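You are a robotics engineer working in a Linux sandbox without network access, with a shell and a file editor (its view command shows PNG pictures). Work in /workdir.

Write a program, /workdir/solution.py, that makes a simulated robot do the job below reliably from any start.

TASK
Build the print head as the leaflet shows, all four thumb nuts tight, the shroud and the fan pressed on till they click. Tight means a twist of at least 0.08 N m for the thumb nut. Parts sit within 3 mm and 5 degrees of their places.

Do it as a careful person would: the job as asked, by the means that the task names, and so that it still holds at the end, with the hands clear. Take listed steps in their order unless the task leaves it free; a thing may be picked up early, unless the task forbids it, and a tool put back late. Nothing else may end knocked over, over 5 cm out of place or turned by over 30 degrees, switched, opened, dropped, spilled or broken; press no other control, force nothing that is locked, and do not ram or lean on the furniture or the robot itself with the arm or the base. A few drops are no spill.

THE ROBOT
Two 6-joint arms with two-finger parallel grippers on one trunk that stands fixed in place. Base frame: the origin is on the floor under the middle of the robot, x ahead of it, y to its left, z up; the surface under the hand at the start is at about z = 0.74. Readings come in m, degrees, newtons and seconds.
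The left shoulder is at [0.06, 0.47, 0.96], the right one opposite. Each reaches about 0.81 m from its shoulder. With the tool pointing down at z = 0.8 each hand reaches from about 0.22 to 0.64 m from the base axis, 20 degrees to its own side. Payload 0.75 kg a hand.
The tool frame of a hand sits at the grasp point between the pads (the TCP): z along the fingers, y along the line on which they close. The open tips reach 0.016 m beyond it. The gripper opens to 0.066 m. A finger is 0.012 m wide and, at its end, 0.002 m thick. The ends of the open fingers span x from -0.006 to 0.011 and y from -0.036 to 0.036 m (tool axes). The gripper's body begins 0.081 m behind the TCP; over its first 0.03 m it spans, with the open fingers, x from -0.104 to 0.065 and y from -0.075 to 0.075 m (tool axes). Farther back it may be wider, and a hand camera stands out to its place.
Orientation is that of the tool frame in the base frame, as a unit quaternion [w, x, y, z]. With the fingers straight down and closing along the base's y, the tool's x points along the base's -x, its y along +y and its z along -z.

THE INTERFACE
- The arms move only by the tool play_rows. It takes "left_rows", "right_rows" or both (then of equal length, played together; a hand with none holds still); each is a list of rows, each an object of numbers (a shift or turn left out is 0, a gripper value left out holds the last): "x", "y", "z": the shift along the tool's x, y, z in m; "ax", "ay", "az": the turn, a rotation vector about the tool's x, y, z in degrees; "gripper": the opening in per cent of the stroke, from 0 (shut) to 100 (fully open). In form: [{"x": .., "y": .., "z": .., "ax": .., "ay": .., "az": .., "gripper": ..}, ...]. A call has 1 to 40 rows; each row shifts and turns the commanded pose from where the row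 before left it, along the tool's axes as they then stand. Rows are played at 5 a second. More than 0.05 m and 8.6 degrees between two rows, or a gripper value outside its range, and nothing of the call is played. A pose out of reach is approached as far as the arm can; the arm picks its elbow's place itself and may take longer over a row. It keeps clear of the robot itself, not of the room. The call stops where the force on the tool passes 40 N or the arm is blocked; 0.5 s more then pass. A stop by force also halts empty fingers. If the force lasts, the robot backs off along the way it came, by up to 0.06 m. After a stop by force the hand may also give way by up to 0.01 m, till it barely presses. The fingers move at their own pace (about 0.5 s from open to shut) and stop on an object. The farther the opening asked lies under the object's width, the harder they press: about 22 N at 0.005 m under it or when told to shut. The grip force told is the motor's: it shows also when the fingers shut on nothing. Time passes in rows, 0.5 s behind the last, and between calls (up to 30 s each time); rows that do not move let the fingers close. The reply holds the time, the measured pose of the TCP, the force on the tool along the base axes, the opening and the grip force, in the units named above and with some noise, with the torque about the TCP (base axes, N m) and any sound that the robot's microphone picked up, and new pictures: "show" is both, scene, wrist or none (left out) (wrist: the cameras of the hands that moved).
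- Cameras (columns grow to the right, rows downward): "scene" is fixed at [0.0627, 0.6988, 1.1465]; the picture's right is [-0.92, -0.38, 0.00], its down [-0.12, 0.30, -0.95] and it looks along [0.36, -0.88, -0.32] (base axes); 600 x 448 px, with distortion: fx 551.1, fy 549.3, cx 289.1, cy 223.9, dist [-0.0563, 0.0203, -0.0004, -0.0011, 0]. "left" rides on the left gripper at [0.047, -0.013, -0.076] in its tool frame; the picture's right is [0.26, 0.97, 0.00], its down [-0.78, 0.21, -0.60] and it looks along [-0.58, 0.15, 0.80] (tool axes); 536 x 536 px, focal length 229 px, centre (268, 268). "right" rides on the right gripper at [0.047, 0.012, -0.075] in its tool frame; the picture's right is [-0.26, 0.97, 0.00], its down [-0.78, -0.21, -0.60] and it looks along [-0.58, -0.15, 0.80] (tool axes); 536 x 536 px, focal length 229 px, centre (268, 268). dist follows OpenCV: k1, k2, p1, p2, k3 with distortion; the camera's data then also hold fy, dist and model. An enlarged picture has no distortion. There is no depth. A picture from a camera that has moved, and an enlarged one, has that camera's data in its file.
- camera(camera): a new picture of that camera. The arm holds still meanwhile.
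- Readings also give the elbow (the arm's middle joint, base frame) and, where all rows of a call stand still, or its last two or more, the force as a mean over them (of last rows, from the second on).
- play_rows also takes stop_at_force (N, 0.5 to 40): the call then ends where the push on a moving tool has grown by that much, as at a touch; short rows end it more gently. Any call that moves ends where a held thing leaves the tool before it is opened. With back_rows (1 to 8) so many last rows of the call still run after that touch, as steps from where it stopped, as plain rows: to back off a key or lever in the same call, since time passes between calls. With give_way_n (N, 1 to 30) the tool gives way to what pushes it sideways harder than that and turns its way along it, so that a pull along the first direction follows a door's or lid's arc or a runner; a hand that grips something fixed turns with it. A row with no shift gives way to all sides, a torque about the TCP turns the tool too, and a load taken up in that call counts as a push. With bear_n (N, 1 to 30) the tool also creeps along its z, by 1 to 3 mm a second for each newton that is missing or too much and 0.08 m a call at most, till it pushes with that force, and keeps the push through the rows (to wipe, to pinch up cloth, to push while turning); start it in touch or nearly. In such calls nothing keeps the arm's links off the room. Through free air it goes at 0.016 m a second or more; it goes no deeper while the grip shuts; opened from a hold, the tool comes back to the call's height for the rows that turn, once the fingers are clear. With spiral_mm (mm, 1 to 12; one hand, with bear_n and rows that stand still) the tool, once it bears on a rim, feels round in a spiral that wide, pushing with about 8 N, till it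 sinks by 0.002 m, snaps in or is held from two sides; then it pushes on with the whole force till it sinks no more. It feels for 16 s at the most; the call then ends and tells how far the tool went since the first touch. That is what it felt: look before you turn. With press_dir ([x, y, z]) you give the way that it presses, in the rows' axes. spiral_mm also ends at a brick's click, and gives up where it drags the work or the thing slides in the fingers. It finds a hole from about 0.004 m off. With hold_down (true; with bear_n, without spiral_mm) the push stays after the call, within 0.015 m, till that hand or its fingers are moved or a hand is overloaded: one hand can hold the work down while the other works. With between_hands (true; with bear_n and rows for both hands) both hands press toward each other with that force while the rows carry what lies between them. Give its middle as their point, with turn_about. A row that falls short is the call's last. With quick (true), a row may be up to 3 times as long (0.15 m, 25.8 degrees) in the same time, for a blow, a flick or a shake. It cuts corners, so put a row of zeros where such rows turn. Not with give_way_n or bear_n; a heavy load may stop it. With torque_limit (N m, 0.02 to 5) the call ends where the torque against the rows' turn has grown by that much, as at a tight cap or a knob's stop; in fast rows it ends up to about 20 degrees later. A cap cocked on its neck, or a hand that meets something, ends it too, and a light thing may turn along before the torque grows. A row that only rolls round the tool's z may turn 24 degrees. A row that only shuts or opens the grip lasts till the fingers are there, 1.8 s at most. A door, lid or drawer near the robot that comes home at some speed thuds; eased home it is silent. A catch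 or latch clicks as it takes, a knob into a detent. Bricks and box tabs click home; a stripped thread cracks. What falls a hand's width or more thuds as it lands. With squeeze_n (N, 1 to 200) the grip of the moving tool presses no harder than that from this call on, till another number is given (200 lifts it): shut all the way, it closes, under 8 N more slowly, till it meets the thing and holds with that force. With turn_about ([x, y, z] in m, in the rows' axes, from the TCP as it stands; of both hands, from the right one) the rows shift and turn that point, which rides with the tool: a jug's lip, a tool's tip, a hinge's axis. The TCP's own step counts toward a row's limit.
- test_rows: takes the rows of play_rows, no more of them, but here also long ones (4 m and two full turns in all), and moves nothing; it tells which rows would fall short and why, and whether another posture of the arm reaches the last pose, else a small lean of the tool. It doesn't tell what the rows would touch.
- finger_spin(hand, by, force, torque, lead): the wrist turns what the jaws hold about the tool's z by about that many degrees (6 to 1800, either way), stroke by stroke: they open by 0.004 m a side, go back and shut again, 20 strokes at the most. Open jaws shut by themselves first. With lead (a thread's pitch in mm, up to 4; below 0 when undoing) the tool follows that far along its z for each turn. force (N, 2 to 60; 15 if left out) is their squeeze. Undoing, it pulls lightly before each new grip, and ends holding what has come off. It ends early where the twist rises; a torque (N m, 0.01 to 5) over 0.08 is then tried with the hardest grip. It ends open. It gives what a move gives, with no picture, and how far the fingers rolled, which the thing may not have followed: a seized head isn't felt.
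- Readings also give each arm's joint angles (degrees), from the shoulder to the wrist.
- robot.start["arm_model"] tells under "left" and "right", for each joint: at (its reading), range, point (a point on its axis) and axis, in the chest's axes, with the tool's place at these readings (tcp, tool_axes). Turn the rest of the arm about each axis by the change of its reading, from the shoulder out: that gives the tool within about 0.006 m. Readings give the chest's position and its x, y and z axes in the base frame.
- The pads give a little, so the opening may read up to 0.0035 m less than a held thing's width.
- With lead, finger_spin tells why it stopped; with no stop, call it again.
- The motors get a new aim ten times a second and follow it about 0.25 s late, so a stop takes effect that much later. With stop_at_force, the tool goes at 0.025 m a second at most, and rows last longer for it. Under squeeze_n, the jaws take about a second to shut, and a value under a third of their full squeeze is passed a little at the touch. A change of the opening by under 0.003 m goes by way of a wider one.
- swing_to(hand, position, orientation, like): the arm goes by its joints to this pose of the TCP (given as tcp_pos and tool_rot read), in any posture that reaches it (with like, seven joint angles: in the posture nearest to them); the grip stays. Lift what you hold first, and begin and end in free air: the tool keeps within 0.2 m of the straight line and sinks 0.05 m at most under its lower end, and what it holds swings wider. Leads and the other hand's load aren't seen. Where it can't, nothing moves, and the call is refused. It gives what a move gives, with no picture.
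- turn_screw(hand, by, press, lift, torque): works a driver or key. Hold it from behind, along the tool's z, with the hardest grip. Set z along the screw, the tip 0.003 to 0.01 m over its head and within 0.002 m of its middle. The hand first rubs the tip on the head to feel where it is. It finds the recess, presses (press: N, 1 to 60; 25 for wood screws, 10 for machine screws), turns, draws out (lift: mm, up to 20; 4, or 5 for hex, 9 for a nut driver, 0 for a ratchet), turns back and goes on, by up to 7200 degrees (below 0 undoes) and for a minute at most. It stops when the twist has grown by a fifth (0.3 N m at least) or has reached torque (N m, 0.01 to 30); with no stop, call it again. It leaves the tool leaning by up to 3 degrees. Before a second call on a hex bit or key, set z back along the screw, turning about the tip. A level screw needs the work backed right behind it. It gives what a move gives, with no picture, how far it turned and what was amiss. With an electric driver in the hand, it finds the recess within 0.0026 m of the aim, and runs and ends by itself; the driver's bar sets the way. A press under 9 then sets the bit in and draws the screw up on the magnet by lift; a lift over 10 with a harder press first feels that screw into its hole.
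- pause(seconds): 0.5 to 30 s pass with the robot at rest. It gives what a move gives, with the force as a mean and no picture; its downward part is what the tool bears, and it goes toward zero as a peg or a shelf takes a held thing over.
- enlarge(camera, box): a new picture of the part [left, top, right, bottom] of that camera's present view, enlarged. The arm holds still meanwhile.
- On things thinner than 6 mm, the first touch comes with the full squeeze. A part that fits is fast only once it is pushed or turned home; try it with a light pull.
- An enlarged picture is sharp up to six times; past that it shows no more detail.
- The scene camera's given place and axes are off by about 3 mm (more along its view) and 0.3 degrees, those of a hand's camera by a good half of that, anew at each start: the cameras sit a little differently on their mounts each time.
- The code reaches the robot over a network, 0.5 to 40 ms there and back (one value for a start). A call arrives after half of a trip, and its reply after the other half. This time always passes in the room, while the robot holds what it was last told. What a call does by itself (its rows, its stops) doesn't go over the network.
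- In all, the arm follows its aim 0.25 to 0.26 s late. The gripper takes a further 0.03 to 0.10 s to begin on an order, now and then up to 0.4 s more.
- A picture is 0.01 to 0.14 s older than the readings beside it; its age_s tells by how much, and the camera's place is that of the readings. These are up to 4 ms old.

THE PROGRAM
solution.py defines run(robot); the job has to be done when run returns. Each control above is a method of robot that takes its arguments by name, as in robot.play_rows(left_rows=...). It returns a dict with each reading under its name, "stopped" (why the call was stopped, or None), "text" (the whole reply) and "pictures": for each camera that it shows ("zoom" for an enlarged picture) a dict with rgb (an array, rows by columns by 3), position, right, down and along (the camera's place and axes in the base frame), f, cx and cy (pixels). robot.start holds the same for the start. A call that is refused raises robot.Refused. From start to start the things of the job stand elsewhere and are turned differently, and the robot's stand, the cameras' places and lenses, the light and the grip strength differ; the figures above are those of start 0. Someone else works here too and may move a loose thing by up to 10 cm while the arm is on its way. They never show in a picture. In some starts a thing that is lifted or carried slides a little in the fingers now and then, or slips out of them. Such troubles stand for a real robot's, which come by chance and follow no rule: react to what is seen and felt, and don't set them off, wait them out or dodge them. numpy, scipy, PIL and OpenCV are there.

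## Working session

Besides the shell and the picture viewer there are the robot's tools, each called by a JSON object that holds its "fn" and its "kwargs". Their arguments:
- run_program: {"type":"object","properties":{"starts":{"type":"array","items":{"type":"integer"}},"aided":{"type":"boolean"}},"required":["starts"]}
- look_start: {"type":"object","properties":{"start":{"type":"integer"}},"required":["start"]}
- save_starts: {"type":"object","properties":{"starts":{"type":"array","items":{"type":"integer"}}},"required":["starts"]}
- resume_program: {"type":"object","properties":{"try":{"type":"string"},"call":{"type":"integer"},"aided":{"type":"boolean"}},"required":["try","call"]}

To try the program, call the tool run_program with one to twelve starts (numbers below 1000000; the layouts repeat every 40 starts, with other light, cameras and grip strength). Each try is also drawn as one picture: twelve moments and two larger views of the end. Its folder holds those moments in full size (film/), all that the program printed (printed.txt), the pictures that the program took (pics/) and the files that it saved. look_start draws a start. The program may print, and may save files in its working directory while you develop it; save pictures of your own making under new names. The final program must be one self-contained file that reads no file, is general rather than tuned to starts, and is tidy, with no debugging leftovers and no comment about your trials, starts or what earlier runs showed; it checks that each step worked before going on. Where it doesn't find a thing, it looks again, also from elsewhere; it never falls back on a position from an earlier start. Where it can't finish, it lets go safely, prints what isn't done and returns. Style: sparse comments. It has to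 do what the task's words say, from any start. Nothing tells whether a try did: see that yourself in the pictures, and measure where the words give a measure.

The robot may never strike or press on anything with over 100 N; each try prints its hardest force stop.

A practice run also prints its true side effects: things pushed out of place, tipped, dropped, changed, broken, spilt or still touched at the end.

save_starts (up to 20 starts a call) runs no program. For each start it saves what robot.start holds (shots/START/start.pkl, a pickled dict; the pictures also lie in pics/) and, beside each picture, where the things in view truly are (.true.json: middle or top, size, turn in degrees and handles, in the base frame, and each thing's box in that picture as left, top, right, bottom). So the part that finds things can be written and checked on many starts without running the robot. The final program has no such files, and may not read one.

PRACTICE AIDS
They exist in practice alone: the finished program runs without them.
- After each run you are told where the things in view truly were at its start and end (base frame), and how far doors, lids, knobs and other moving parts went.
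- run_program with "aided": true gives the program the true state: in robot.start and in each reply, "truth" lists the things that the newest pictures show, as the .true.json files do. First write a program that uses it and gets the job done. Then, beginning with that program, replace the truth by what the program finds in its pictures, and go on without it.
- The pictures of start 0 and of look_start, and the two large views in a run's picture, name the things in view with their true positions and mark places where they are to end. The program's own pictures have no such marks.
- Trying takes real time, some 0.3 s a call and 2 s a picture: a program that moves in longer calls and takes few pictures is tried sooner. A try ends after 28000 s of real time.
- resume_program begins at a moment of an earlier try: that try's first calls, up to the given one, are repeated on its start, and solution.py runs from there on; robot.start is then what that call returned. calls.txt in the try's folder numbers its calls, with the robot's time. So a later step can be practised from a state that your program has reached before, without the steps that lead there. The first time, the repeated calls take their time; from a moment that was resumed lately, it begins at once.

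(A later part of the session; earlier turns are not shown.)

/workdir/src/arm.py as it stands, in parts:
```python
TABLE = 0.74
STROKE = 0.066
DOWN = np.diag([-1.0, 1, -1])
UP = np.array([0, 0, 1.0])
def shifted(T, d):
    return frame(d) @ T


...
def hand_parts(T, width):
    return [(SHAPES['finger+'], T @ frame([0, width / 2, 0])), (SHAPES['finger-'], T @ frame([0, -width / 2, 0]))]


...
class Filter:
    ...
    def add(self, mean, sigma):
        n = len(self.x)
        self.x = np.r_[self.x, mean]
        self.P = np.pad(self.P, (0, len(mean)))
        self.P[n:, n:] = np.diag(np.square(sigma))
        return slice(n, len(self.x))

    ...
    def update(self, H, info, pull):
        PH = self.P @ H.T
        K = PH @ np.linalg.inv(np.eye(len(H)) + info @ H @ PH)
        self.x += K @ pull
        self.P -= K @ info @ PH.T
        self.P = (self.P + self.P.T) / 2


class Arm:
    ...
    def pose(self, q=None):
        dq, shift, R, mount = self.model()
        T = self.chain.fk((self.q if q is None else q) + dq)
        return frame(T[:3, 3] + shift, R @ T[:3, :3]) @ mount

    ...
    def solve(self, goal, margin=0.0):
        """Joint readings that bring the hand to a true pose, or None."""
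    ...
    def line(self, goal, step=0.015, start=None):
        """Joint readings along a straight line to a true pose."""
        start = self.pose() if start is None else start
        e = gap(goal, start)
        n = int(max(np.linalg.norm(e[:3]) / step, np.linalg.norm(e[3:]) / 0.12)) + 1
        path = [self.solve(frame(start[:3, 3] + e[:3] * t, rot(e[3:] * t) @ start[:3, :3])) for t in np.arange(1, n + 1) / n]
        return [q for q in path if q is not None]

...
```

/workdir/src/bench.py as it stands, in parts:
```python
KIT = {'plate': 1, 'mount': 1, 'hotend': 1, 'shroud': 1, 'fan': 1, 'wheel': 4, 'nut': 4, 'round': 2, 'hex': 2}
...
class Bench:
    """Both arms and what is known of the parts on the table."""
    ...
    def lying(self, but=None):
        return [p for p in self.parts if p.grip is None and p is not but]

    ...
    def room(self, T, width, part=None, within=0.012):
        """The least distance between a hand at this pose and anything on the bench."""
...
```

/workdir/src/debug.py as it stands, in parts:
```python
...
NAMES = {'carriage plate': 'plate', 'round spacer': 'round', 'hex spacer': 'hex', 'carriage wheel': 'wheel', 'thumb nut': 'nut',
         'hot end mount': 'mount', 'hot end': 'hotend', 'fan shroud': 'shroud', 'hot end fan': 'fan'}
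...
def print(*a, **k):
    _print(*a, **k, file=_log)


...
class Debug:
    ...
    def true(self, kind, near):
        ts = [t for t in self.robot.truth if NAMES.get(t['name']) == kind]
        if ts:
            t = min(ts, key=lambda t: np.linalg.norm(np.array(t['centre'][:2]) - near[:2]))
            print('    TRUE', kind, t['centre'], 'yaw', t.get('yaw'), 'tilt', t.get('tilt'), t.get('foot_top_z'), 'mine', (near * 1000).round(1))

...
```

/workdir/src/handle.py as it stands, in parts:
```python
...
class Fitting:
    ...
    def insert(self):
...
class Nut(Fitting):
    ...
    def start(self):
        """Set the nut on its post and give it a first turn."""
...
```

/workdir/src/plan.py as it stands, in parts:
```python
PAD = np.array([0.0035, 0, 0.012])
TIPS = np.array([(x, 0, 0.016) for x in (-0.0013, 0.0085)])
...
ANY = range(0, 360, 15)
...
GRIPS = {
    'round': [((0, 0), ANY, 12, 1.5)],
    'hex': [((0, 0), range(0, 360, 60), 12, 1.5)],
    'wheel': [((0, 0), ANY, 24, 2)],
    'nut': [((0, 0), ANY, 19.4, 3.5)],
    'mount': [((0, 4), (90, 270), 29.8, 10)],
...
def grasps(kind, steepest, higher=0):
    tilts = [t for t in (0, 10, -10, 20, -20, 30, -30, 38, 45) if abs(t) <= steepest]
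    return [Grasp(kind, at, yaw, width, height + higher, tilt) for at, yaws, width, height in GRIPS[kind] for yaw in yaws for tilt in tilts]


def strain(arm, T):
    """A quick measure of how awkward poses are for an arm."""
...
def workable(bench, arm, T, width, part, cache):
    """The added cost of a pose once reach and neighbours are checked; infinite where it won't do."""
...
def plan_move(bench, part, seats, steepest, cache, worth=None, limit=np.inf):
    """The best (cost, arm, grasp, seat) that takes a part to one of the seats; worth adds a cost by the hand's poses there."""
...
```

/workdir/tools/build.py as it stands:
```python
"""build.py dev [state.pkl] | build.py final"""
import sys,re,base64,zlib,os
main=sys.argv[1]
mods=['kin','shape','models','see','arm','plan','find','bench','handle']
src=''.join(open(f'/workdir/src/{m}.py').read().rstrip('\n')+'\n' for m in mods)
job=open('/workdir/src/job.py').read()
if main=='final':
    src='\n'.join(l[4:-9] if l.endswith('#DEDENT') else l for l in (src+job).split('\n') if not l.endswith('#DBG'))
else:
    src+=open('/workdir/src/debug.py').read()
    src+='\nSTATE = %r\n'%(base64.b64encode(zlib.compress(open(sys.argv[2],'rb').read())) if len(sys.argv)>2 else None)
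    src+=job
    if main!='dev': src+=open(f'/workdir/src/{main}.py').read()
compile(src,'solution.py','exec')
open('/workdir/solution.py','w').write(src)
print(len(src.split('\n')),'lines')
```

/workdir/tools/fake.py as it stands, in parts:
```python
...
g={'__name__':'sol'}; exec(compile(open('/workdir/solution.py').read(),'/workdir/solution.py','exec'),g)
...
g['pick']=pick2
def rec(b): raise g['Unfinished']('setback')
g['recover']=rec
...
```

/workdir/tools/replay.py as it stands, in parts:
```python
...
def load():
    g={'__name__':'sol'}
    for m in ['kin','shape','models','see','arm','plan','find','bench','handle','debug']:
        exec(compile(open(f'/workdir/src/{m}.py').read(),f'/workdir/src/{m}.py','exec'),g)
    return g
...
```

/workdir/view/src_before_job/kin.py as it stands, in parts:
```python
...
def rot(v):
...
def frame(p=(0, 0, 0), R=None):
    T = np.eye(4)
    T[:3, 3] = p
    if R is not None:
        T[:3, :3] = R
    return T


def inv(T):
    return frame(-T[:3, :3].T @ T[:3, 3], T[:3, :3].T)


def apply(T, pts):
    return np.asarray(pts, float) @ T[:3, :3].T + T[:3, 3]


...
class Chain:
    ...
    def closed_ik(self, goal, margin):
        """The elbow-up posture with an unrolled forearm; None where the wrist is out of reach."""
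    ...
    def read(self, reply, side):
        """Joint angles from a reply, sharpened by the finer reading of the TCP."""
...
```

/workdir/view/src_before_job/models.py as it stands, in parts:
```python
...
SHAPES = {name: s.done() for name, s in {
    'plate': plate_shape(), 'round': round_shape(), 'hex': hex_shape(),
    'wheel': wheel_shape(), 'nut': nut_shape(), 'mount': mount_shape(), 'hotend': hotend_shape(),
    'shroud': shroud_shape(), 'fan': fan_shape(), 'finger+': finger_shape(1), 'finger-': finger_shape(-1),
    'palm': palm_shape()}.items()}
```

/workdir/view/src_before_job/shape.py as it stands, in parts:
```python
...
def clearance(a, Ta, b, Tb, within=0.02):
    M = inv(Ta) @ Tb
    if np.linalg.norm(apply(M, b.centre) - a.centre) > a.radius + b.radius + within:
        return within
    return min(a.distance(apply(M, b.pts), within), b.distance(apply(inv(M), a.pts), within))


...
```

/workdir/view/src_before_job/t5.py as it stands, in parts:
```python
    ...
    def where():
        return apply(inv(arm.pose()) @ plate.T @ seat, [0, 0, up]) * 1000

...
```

```bash
cd /workdir; seq 0 19 | OMP_NUM_THREADS=1 OPENBLAS_NUM_THREADS=1 xargs -P2 -I{} sh -c 'python3 tools/fake.py {} 2>&1 | tail -4 | sort -u | cut -c1-420 | tr -d "\047()"'
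```

```text
1 18 [wheel, 30, nut, 10, nut, 20] ["== site [0.29 0.  ] [wheel]", == site [0.29 0.  ] [], Trying again: there is no hotend within reach., Stopped: setback. Not fitted: hotend, shroud, fan., END clock 638 calls 495 real 24]
0 22 [round, 10, mount, 20, nut, 20, nut, 30] ["== site [ 0.32 -0.01] [wheel, wheel, hex]", "== site [ 0.32 -0.01] [wheel, hex]", "== site [ 0.32 -0.01] [hex]", == site [ 0.32 -0.01] [], END clock 737 calls 579 real 30]
invented fan
2 21 [plate, 20, round, 20, hex, 20, wheel, 10, wheel, 10, wheel, 20, shroud, 10, fan, 10] ["== site [0.29 0.09] [nut, hex]", "== site [0.29 0.09] [hex]", == site [0.29 0.09] [], END clock 734 calls 563 real 25]
3 18 [shroud, -10] ["== site [0.3 0. ] [wheel]", == site [0.3 0. ] [], END clock 680 calls 515 real 25]
4 21 [round, 10, wheel, 10, nut, 10, nut, 10, nut, 45] ["== site [ 0.29 -0.05] [nut]", == site [ 0.29 -0.05] [], END clock 721 calls 561 real 23]
invented fan
5 17 [round, 20, hex, 20, wheel, 45, nut, 30] ["== site [0.28 0.  ] [round]", == site [0.28 0.  ] [], Trying again: there is no hotend within reach., Stopped: setback. Not fitted: hotend, shroud, fan., END clock 647 calls 483 real 20]
6 20 [round, 10, hex, 10, hex, 38, wheel, 10] ["== site [0.3 0. ] [wheel, nut]", "== site [0.3 0. ] [nut]", == site [0.3 0. ] [], END clock 696 calls 546 real 35]
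invented fan
8 4 [plate, 10, hex, 20] [== site [0.33 0.01] [], Trying again: there is no hex within reach., Stopped: setback. Not fitted: hex, wheel, wheel, wheel, wheel, mount, nut, nut, nut, nut, hotend, shroud, fan., END clock 84 calls 73 real 8]
invented fan
7 21 [round, 20, nut, 30, nut, 30] ["== site [0.28 0.  ] [wheel, hex]", "== site [0.28 0.  ] [hex]", == site [0.28 0.  ] [], END clock 709 calls 560 real 44]
9 21 [plate, 10, round, 10, wheel, 20, wheel, 30, wheel, 30, hotend, 20] ["== site [0.33 0.01] [nut]", == site [0.33 0.01] [], END clock 729 calls 562 real 22]
10 18 [round, 10, wheel, -20, shroud, -10] ["== site [ 0.28 -0.01] [nut]", == site [ 0.28 -0.01] [], END clock 686 calls 519 real 22]
invented fan
12 17 [wheel, 20, shroud, 10] [== site [0.33 0.03] [], END clock 645 calls 503 real 13]
11 22 [plate, 30, round, 30, wheel, 10, wheel, 10, nut, 38, shroud, 10] ["== site [0.33 0.03] [round, hex]", "== site [0.33 0.03] [hex]", == site [0.33 0.03] [], END clock 752 calls 578 real 18]
invented fan
13 19 [plate, 10, round, 30, wheel, 10, nut, 20] [== site [0.28 0.01] [], END clock 670 calls 531 real 21]
invented fan
14 13 [round, 10, hex, -10, wheel, 10, wheel, 10] [== site [0.29 0.  ] [], Trying again: there is no nut within reach., Stopped: setback. Not fitted: nut, hotend, shroud, fan., END clock 467 calls 372 real 19]
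invented fan
15 18 [round, 10, hex, 20, nut, 10] [== site [ 0.28 -0.01] [], END clock 668 calls 518 real 20]
invented fan
16 19 [round, 10, hex, -10, hex, 10, wheel, 10, wheel, 10, wheel, 20, nut, 30, nut, 30, hotend, -20] ["== site [0.35 0.03] [wheel]", == site [0.35 0.03] [], Trying again: there is no fan within reach., Stopped: setback. Not fitted: fan., END clock 665 calls 521 real 32]
17 20 [hex, 38] ["== site [0.28 0.  ] [round, round]", "== site [0.28 0.  ] [round]", == site [0.28 0.  ] [], END clock 714 calls 549 real 36]
invented fan
18 22 [round, 10, hex, 45, wheel, 30, nut, 30, fan, -10] ["== site [ 0.34 -0.02] [wheel, wheel]", "== site [ 0.34 -0.02] [wheel]", == site [ 0.34 -0.02] [], END clock 744 calls 576 real 28]
19 18 [round, 30, hex, 45, wheel, 10, wheel, -20, wheel, 10, wheel, 20] [== site [0.34 0.2 ] [], Trying again: there is no nut within reach., Stopped: setback. Not fitted: nut, hotend, shroud, fan., END clock 565 calls 447 real 11]
```

```bash
cd /workdir; python3 - <<'EOF'
s=open('tools/fake.py').read()
s=s.replace("def rec(b): raise","""def why(b):
    kind=[l for l in open('log.txt') if l.startswith('Try')][-1].split()[5]
    for p in b.lying():
        if p.kind!=kind: continue
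        for arm in b.arms:
            n=[0]*5; tl=set(); best=-1
            for gr in g['grasps'](kind,45):
                T=p.T@gr.T
                best=max(best,arm.chain.stretch-np.linalg.norm(T[:3,3]-T[:3,2]*arm.chain.hand-arm.shoulder))
                if g['strain'](arm,T)==np.inf: continue
                n[0]+=1; tl.add(gr.tilt)
                if any(arm.solve(g['shifted'](T,g['UP']*z),.006) is None for z in(0,.045)): continue
                n[1]+=1
                m=b.table.margin; b.table.margin=lambda p:np.ones(len(p)); r=b.room(g['shifted'](T,g['UP']*.003),gr.opening,p); b.table.margin=m
                if r<=.002: continue
                n[2]+=1
                if b.room(g['shifted'](T,g['UP']*.003),gr.opening,p)<=.002: continue
                n[3]+=1
                if min(g['clearance'](sh,F,p.shape,np.eye(4)) for sh,F in g['hand_parts'](gr.T,gr.opening)+[(g['SHAPES']['palm'],gr.T)])>.002: n[4]+=1
            print(kind,(p.T[:2,3]*1000).round(),'yaw %.0f'%np.degrees(g['heading'](p.T)),arm.side,'r %.3f'%np.linalg.norm((p.T[:3,3]-arm.shoulder)[:2]),'spare %.3f'%best,n,sorted(tl))
    print('plate',b.plate.T[:2,3],np.degrees(g['heading'](b.plate.T)),'stretch',arm.chain.stretch,arm.chain.hand,np.degrees(arm.chain.limits).round().tolist())
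def rec(b): why(b); raise""")
open('tools/fake.py','w').write(s)
EOF
echo 1 5 8 14 16 19 | tr ' ' '\n' | OMP_NUM_THREADS=1 OPENBLAS_NUM_THREADS=1 xargs -P2 -I{} sh -c 'python3 tools/fake.py {} 2>&1 | tail -6 | cut -c1-200 | sed "s/^/{}: /" | grep -v -e site -e invent'
```

```text
5: hotend [598. -19.] yaw 58 left r 0.727 spare 0.023 [1, 0, 0, 0, 0] [45]
5: hotend [598. -19.] yaw 58 right r 0.702 spare -0.068 [0, 0, 0, 0, 0] []
5: plate [ 0.28 -0.  ] -90.1176962673922 stretch 0.6059231870901632 0.19971527232537825 [[-175.0, 175.0], [-104.0, 70.0], [2.0, 178.0], [-175.0, 175.0], [-105.0, 126.0], [-175.0, 175.0]]
1: hotend [595.  20.] yaw -46 left r 0.699 spare -0.090 [0, 0, 0, 0, 0] []
1: hotend [595.  20.] yaw -46 right r 0.726 spare 0.023 [1, 0, 0, 0, 0] [45]
1: plate [ 0.29 -0.  ] 92.81017616654431 stretch 0.6058817800344886 0.1998210449377143 [[-175.0, 175.0], [-104.0, 70.0], [2.0, 178.0], [-175.0, 175.0], [-105.0, 126.0], [-175.0, 175.0]]
8: hex [593. -10.] yaw 60 left r 0.717 spare 0.024 [1, 0, 0, 0, 0] [45]
8: hex [593. -10.] yaw 60 right r 0.704 spare 0.036 [2, 0, 0, 0, 0] [38, 45]
8: plate [0.33 0.01] -174.99981781163066 stretch 0.605875231807333 0.19971865210840972 [[-175.0, 175.0], [-104.0, 70.0], [2.0, 178.0], [-175.0, 175.0], [-105.0, 126.0], [-175.0, 175.0]]
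14: nut [623.  20.] yaw 144 left r 0.721 spare 0.029 [3, 0, 0, 0, 0] [45]
14: nut [623.  20.] yaw 144 right r 0.746 spare 0.004 [0, 0, 0, 0, 0] []
14: plate [ 0.29 -0.  ] 96.0002231164967 stretch 0.6059280519852347 0.19971725013127933 [[-175.0, 175.0], [-104.0, 70.0], [2.0, 178.0], [-175.0, 175.0], [-105.0, 126.0], [-175.0, 175.0]]
16: fan [628.  50.] yaw 10 left r 0.707 spare -0.005 [0, 0, 0, 0, 0] []
16: fan [628.  50.] yaw 10 right r 0.770 spare -0.047 [0, 0, 0, 0, 0] []
16: plate [0.35 0.02] -114.33541184093983 stretch 0.6059096067475469 0.19981233695645542 [[-175.0, 175.0], [-104.0, 70.0], [2.0, 178.0], [-175.0, 175.0], [-105.0, 126.0], [-175.0, 175.0]]
19: nut [649.  45.] yaw 0 left r 0.727 spare 0.023 [2, 0, 0, 0, 0] [45]
19: nut [649.  45.] yaw 0 right r 0.782 spare -0.032 [0, 0, 0, 0, 0] []
19: plate [0.34 0.2 ] 171.50935573104994 stretch 0.6057976179839737 0.19971206773753056 [[-175.0, 175.0], [-104.0, 70.0], [2.0, 178.0], [-175.0, 175.0], [-105.0, 126.0], [-175.0, 175.0]]
```

```bash
cd /workdir; cat > /tmp/q.py <<'EOF'
import sys; sys.path.insert(0,'/workdir/tools')
from replay import *
g=load(); globals().update({k:v for k,v in g.items() if k not in('print','__name__')})
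class R: start=pickle.load(open('/workdir/shots/8/start.pkl','rb'))
b=Bench(R); arm=b.arms[1]; c=arm.chain
print(c.points,c.axes,c.upper,c.fore,c.home)
P=frame([.593,-.010,TABLE],rot([0,0,np.radians(60)]))
for gr in grasps('hex',45):
    T=P@gr.T
    if strain(arm,T)<np.inf:
        for z in(0,.045):
            q=c.closed_ik(shifted(T,UP*z),.006)
            print(gr.tilt,z,None if q is None else np.degrees(q), c.stretch-np.linalg.norm(T[:3,3]+UP*z-T[:3,2]*c.hand-arm.shoulder))
EOF
python3 /tmp/q.py
```

```text
[[ 0.06 -0.47  0.91]
 [ 0.06 -0.47  0.96]
 [ 0.12 -0.37  1.24]
 [ 0.22 -0.19  1.26]
 [ 0.27 -0.11  1.27]
 [ 0.27 -0.11  1.16]] [[ 0.    0.    1.  ]
 [-0.87  0.5   0.  ]
 [-0.87  0.5   0.  ]
 [ 0.5   0.86  0.09]
 [-0.87  0.5  -0.  ]
 [-0.01 -0.01 -1.  ]] 0.3058429335459625 0.3000322982613705 [[-1.   -0.   -0.01  0.27]
 [-0.    1.   -0.01 -0.11]
 [ 0.01 -0.01 -1.    1.07]
 [ 0.    0.    0.    1.  ]]
38 0 [ 36.68  68.72  40.08  23.34  37.93 -37.62] 0.019198983151724303
38 0.045 [ 36.68  63.73  41.27  21.59  41.44 -35.35] 0.02080260610126783
45 0 [ 35.89  65.28  50.67  39.2   27.18 -53.58] 0.0356199773348117
45 0.045 [ 35.89  59.95  52.3   35.1   30.13 -48.92] 0.03859113816710691
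```

```bash
cd /workdir; cat > tools/sub.py <<'EOF'
def sub(name, pairs):
    path=name if name.startswith('/') else f'/workdir/src/{name}.py'
    s=open(path).read()
    for a,b in pairs:
        if isinstance(a,tuple):
            assert s.count(a[0])==1,(path,a[0],s.count(a[0]))
            i=s.index(a[0]); j=s.index(a[1],i) if a[1] else len(s); s=s[:i]+b+s[j:]
        else:
            assert s.count(a)==1,(path,a,s.count(a))
            s=s.replace(a,b)
    open(path,'w').write(s)
EOF
python3 - <<'EOF'
import sys; sys.path.insert(0,'/workdir/tools')
from sub import sub
sub('arm',[("room.min() > 0.03 + 10 * margin","room.min() > 0.015 + 3.5 * margin")])
sub('plan',[
("TURNS = {",'''# More of them, good enough to bring a far part nearer.
ROUGH_GRIPS = {
    'hex': [((0, 0), [a for a in ANY if a % 60], 12.6, 1.5)],
    'fan': [((0, 0), range(45, 360, 90), 54, 2.5)],
    'mount': [((x, y), (90, 270) if y == 0 else (0, 180), 20, 2.5) for x in (-35, 35) for y in (-30, 30)],
}
TURNS = {'''),
(("class Grasp:","def strain("),'''class Grasp:
    """The hand's pose T on a part; with a sideways lean it comes at the pose onto, and the part rolls into line."""

    def __init__(self, kind, at, yaw, width, height, tilt, lean=0, rough=False):
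        R = rot([0, 0, np.radians(yaw)]) @ rot([0, -np.radians(tilt), 0]) @ DOWN
        pad = R @ (PAD - [0.003 * (kind == 'nut' and not tilt), 0, 0])
        self.T = frame([at[0] / 1000 - pad[0], at[1] / 1000 - pad[1], height / 1000 - (TIPS @ R[2]).min()], R)
        pivot = frame(apply(self.T, PAD) * [1, 1, 0] + UP * height / 1000)
        self.onto = pivot @ frame(R=rot(np.cross(R[:, 1], UP) * np.radians(lean))) @ inv(pivot) @ self.T
        self.width, self.tilt, self.lean = width / 1000, tilt, lean
        self.opening = min(self.width + 0.018, STROKE)
        self.cost = (tilt / 15) ** 2 + 0.3 * (tilt != 0) + abs(lean) / 3 + 3 * rough


def grasps(kind, steepest, higher=0):
    tilts = [t for t in (0, 10, -10, 20, -20, 30, -30, 38, 44, 50) if abs(t) <= steepest]
    rough = ROUGH_GRIPS.get(kind, []) if steepest > 20 else []
    leans = (0, 12, -12, 24, -24) if kind == 'hotend' and steepest > 20 else (0,)
    return [Grasp(kind, at, yaw, width, height + higher, tilt, lean, (at, yaws, width, height) in rough)
            for at, yaws, width, height in GRIPS[kind] + rough for yaw in yaws for tilt in tilts for lean in leans]


'''),
("first = grasp.cost + strain(arm, source @ grasp.T)","first = grasp.cost + strain(arm, source @ grasp.onto)"),
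("workable(bench, arm, source @ grasp.T, grasp.opening","workable(bench, arm, source @ grasp.onto, grasp.opening"),
("hand_parts(grasp.T, grasp.opening) + [(SHAPES['palm'], grasp.T)]","hand_parts(grasp.onto, grasp.opening) + [(SHAPES['palm'], grasp.onto)]"),
("plan_move(bench, part, seats, 45, {}","plan_move(bench, part, seats, 50, {}"),
("(90, 270) if y == 0 else (0, 180)","(0, 180)"),
("    'hotend': [((0, 2), (90, 270), 22, 12)],","    'hotend': [((0, 2), (90, 270), 22, 12)],"),
])
sub('job',[("T[None], 45, {})","T[None], 50, {})")])
sub('handle',[("return shifted(part.T @ grasp.T, UP * height)","return shifted(part.T @ grasp.onto, UP * height)"),
("part.grip = inv(arm.pose()) @ part.T\n","part.grip = inv(grasp.T) @ grasp.onto @ inv(arm.pose()) @ part.T\n"),
("'tilt', grasp.tilt,","'tilt', grasp.tilt, grasp.lean, 'width', grasp.width,")])
EOF
cat > /tmp/q.py <<'EOF'
import sys; sys.path.insert(0,'/workdir/tools')
from replay import *
g=load(); globals().update({k:v for k,v in g.items() if k not in('print','__name__')})
class R: start=pickle.load(open('/workdir/shots/8/start.pkl','rb'))
b=Bench(R); arm=b.arms[0]; b.table.margin=lambda p:np.ones(len(p))
for kind in KIT:
    G=[gr for gr in grasps(kind,50) if min(clearance(sh,F,SHAPES[kind],np.eye(4)) for sh,F in hand_parts(gr.onto,gr.opening)+[(SHAPES['palm'],gr.onto)])>.002]
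    out=[]
    for yaw in range(0,180,10):
        lo=.55
        for r in np.arange(.78,.55,-.005):
            P=frame([.06+r*np.cos(.6),.47-r*np.sin(.6),TABLE],rot([0,0,np.radians(yaw)-.6]))
            if any(strain(arm,P@gr.onto)<np.inf and workable(b,arm,P@gr.onto,gr.opening,None,{})<np.inf for gr in G): break
        out.append(round(r*1000))
    print(kind,len(G),out, 'low tip %.1f'%min(apply(F,sh.corners)[:,2].min()*1000 for gr in G for sh,F in hand_parts(gr.onto,gr.opening)))
rs={}
for s in range(20):
    th={}
    for c in ['scene','left','right']:
        for t in json.load(open(f'/workdir/shots/{s}/pics/000_{c}.true.json'))['things']: th[tuple(t['centre'])]=t
    for t in th.values():
        if t['name'] in NAMES: rs.setdefault(NAMES[t['name']],[]).append(round(1000*np.hypot(t['centre'][0]-.06,abs(t['centre'][1])-.47)))
for k,v in rs.items(): print(k,len(v),sorted(v)[::-1][:8])
EOF
python3 /tmp/q.py
```

```text
plate 924 [775, 775, 780, 780, 780, 780, 780, 775, 770, 760, 770, 775, 780, 780, 780, 780, 780, 775] low tip 14.0
mount 72 [760, 765, 760, 750, 730, 700, 700, 715, 725, 725, 725, 715, 700, 700, 730, 750, 760, 765] low tip 2.5
hotend 100 [680, 680, 690, 700, 715, 725, 735, 740, 735, 735, 735, 740, 735, 725, 715, 700, 690, 680] low tip 2.9
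shroud 40 [735, 730, 725, 710, 690, 690, 710, 725, 730, 735, 730, 725, 710, 690, 690, 710, 725, 730] low tip 19.0
fan 80 [730, 725, 715, 720, 725, 725, 720, 715, 725, 730, 725, 715, 720, 725, 725, 720, 715, 725] low tip 2.5
wheel 240 [730, 725, 725, 730, 725, 725, 730, 725, 725, 730, 725, 725, 730, 725, 725, 730, 725, 725] low tip 2.0
nut 240 [730, 730, 730, 730, 730, 730, 730, 730, 730, 730, 730, 730, 730, 730, 730, 730, 730, 730] low tip 3.5
round 240 [730, 725, 725, 730, 725, 725, 730, 725, 725, 730, 725, 725, 730, 725, 725, 730, 725, 725] low tip 1.5
hex 240 [730, 725, 725, 730, 725, 725, 730, 725, 725, 730, 725, 725, 730, 725, 725, 730, 725, 725] low tip 1.5
plate 20 [703, 684, 654, 641, 616, 615, 610, 610]
round 39 [673, 657, 623, 621, 594, 593, 578, 577]
wheel 80 [706, 680, 679, 675, 665, 654, 647, 646]
hex 40 [704, 704, 699, 686, 683, 648, 637, 623]
mount 20 [621, 581, 574, 569, 554, 548, 541, 541]
hotend 20 [702, 701, 635, 616, 537, 506, 503, 500]
nut 80 [721, 721, 699, 694, 673, 673, 671, 670]
shroud 20 [648, 643, 625, 612, 599, 599, 576, 572]
fan 1 [534]
```

```bash
cd /workdir; python3 - <<'EOF'
import sys; sys.path.insert(0,'/workdir/tools')
from sub import sub
sub('plan',[("np.where((spare > 0.012) & (length > 0.27), 0.04 / np.maximum(spare, 0.01) + 0.12 * roll ** 2, np.inf)",
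"np.where((spare > 0.006) & (length > 0.27), 0.04 / np.maximum(spare, 0.006) + 9 * (spare < 0.012) + 0.12 * roll ** 2, np.inf)"),
('''        if all(arm.solve(shifted(T, UP * z), 0.006) is not None for z in (0, 0.045)):
            room = bench.room(shifted(T, UP * 0.003), width, part)
            if room > 0.002:
                cache[key] = 0.012 / room - 1
''','''        for margin, cost in ((0.006, 0), (0.0015, 9)):
            if all(arm.solve(shifted(T, UP * z), margin) is not None for z in (0, 0.045)):
                room = bench.room(shifted(T, UP * 0.003), width, part)
                if room > 0.002:
                    cache[key] = cost + 0.012 / room - 1
                break
'''),("38, 44, 50)","38, 44, 48)")])
EOF
python3 /tmp/q.py | head -9; python3 tools/build.py dev; echo 1 5 8 14 16 19 | tr ' ' '\n' | OMP_NUM_THREADS=1 OPENBLAS_NUM_THREADS=1 xargs -P2 -I{} sh -c 'python3 tools/fake.py {} 2>&1 | tail -6 | sort -u | cut -c1-300 | tr -d "\047()"'
```

```text
plate 928 [775, 775, 780, 780, 780, 780, 780, 775, 770, 760, 770, 775, 780, 780, 780, 780, 780, 775] low tip 14.0
mount 72 [765, 765, 760, 750, 730, 705, 705, 720, 725, 730, 725, 720, 705, 705, 730, 750, 760, 765] low tip 2.5
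hotend 100 [680, 685, 690, 705, 715, 730, 740, 740, 735, 735, 735, 740, 740, 730, 715, 705, 690, 685] low tip 2.9
shroud 40 [735, 735, 725, 710, 690, 690, 710, 725, 730, 735, 735, 725, 710, 690, 690, 710, 725, 730] low tip 19.0
fan 80 [730, 725, 715, 720, 730, 730, 720, 715, 725, 730, 725, 715, 720, 730, 730, 720, 715, 725] low tip 2.5
wheel 240 [730, 730, 730, 730, 730, 730, 730, 730, 730, 730, 730, 730, 730, 730, 730, 730, 730, 730] low tip 2.0
nut 240 [730, 730, 730, 730, 730, 730, 730, 730, 730, 730, 730, 730, 730, 730, 730, 730, 730, 730] low tip 3.5
round 240 [730, 730, 730, 730, 730, 730, 730, 730, 730, 730, 730, 730, 730, 730, 730, 730, 730, 730] low tip 1.5
hex 240 [730, 730, 730, 730, 730, 730, 730, 730, 730, 730, 730, 730, 730, 730, 730, 730, 730, 730] low tip 1.5
1993 lines
5 21 [round, 20, hex, 20, wheel, 38, nut, 30, hotend, 48] ["== site [0.28 0.  ] [round]", == site [0.28 0.  ] [], END clock 737 calls 562 real 10]
1 23 [wheel, 30, nut, 10, nut, 20, hotend, 48, shroud, 20] ["== site [0.29 0.  ] [wheel]", == site [0.29 0.  ] [], END clock 741 calls 588 real 10]
8 19 [plate, 10, hex, 20, hex, 48, wheel, 10, nut, 10, shroud, 10] [== site [0.33 0.01] [], END clock 728 calls 539 real 9]
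invented fan
14 19 [round, 10, hex, -10, wheel, 10, wheel, 10, nut, 44, shroud, 20] [== site [0.29 0.  ] [], END clock 661 calls 527 real 8]
invented fan
16 21 [round, 10, hex, -10, hex, 10, wheel, 10, wheel, 10, wheel, 20, nut, 30, nut, 30, hotend, 20, fan, 38] ["== site [0.35 0.03] [wheel]", == site [0.35 0.03] [], END clock 701 calls 558 real 9]
19 26 [round, 20, hex, 38, wheel, 10, wheel, 20, wheel, 10, wheel, 20, nut, 48] [== site [0.34 0.2 ] [], END clock 794 calls 636 real 9]
```

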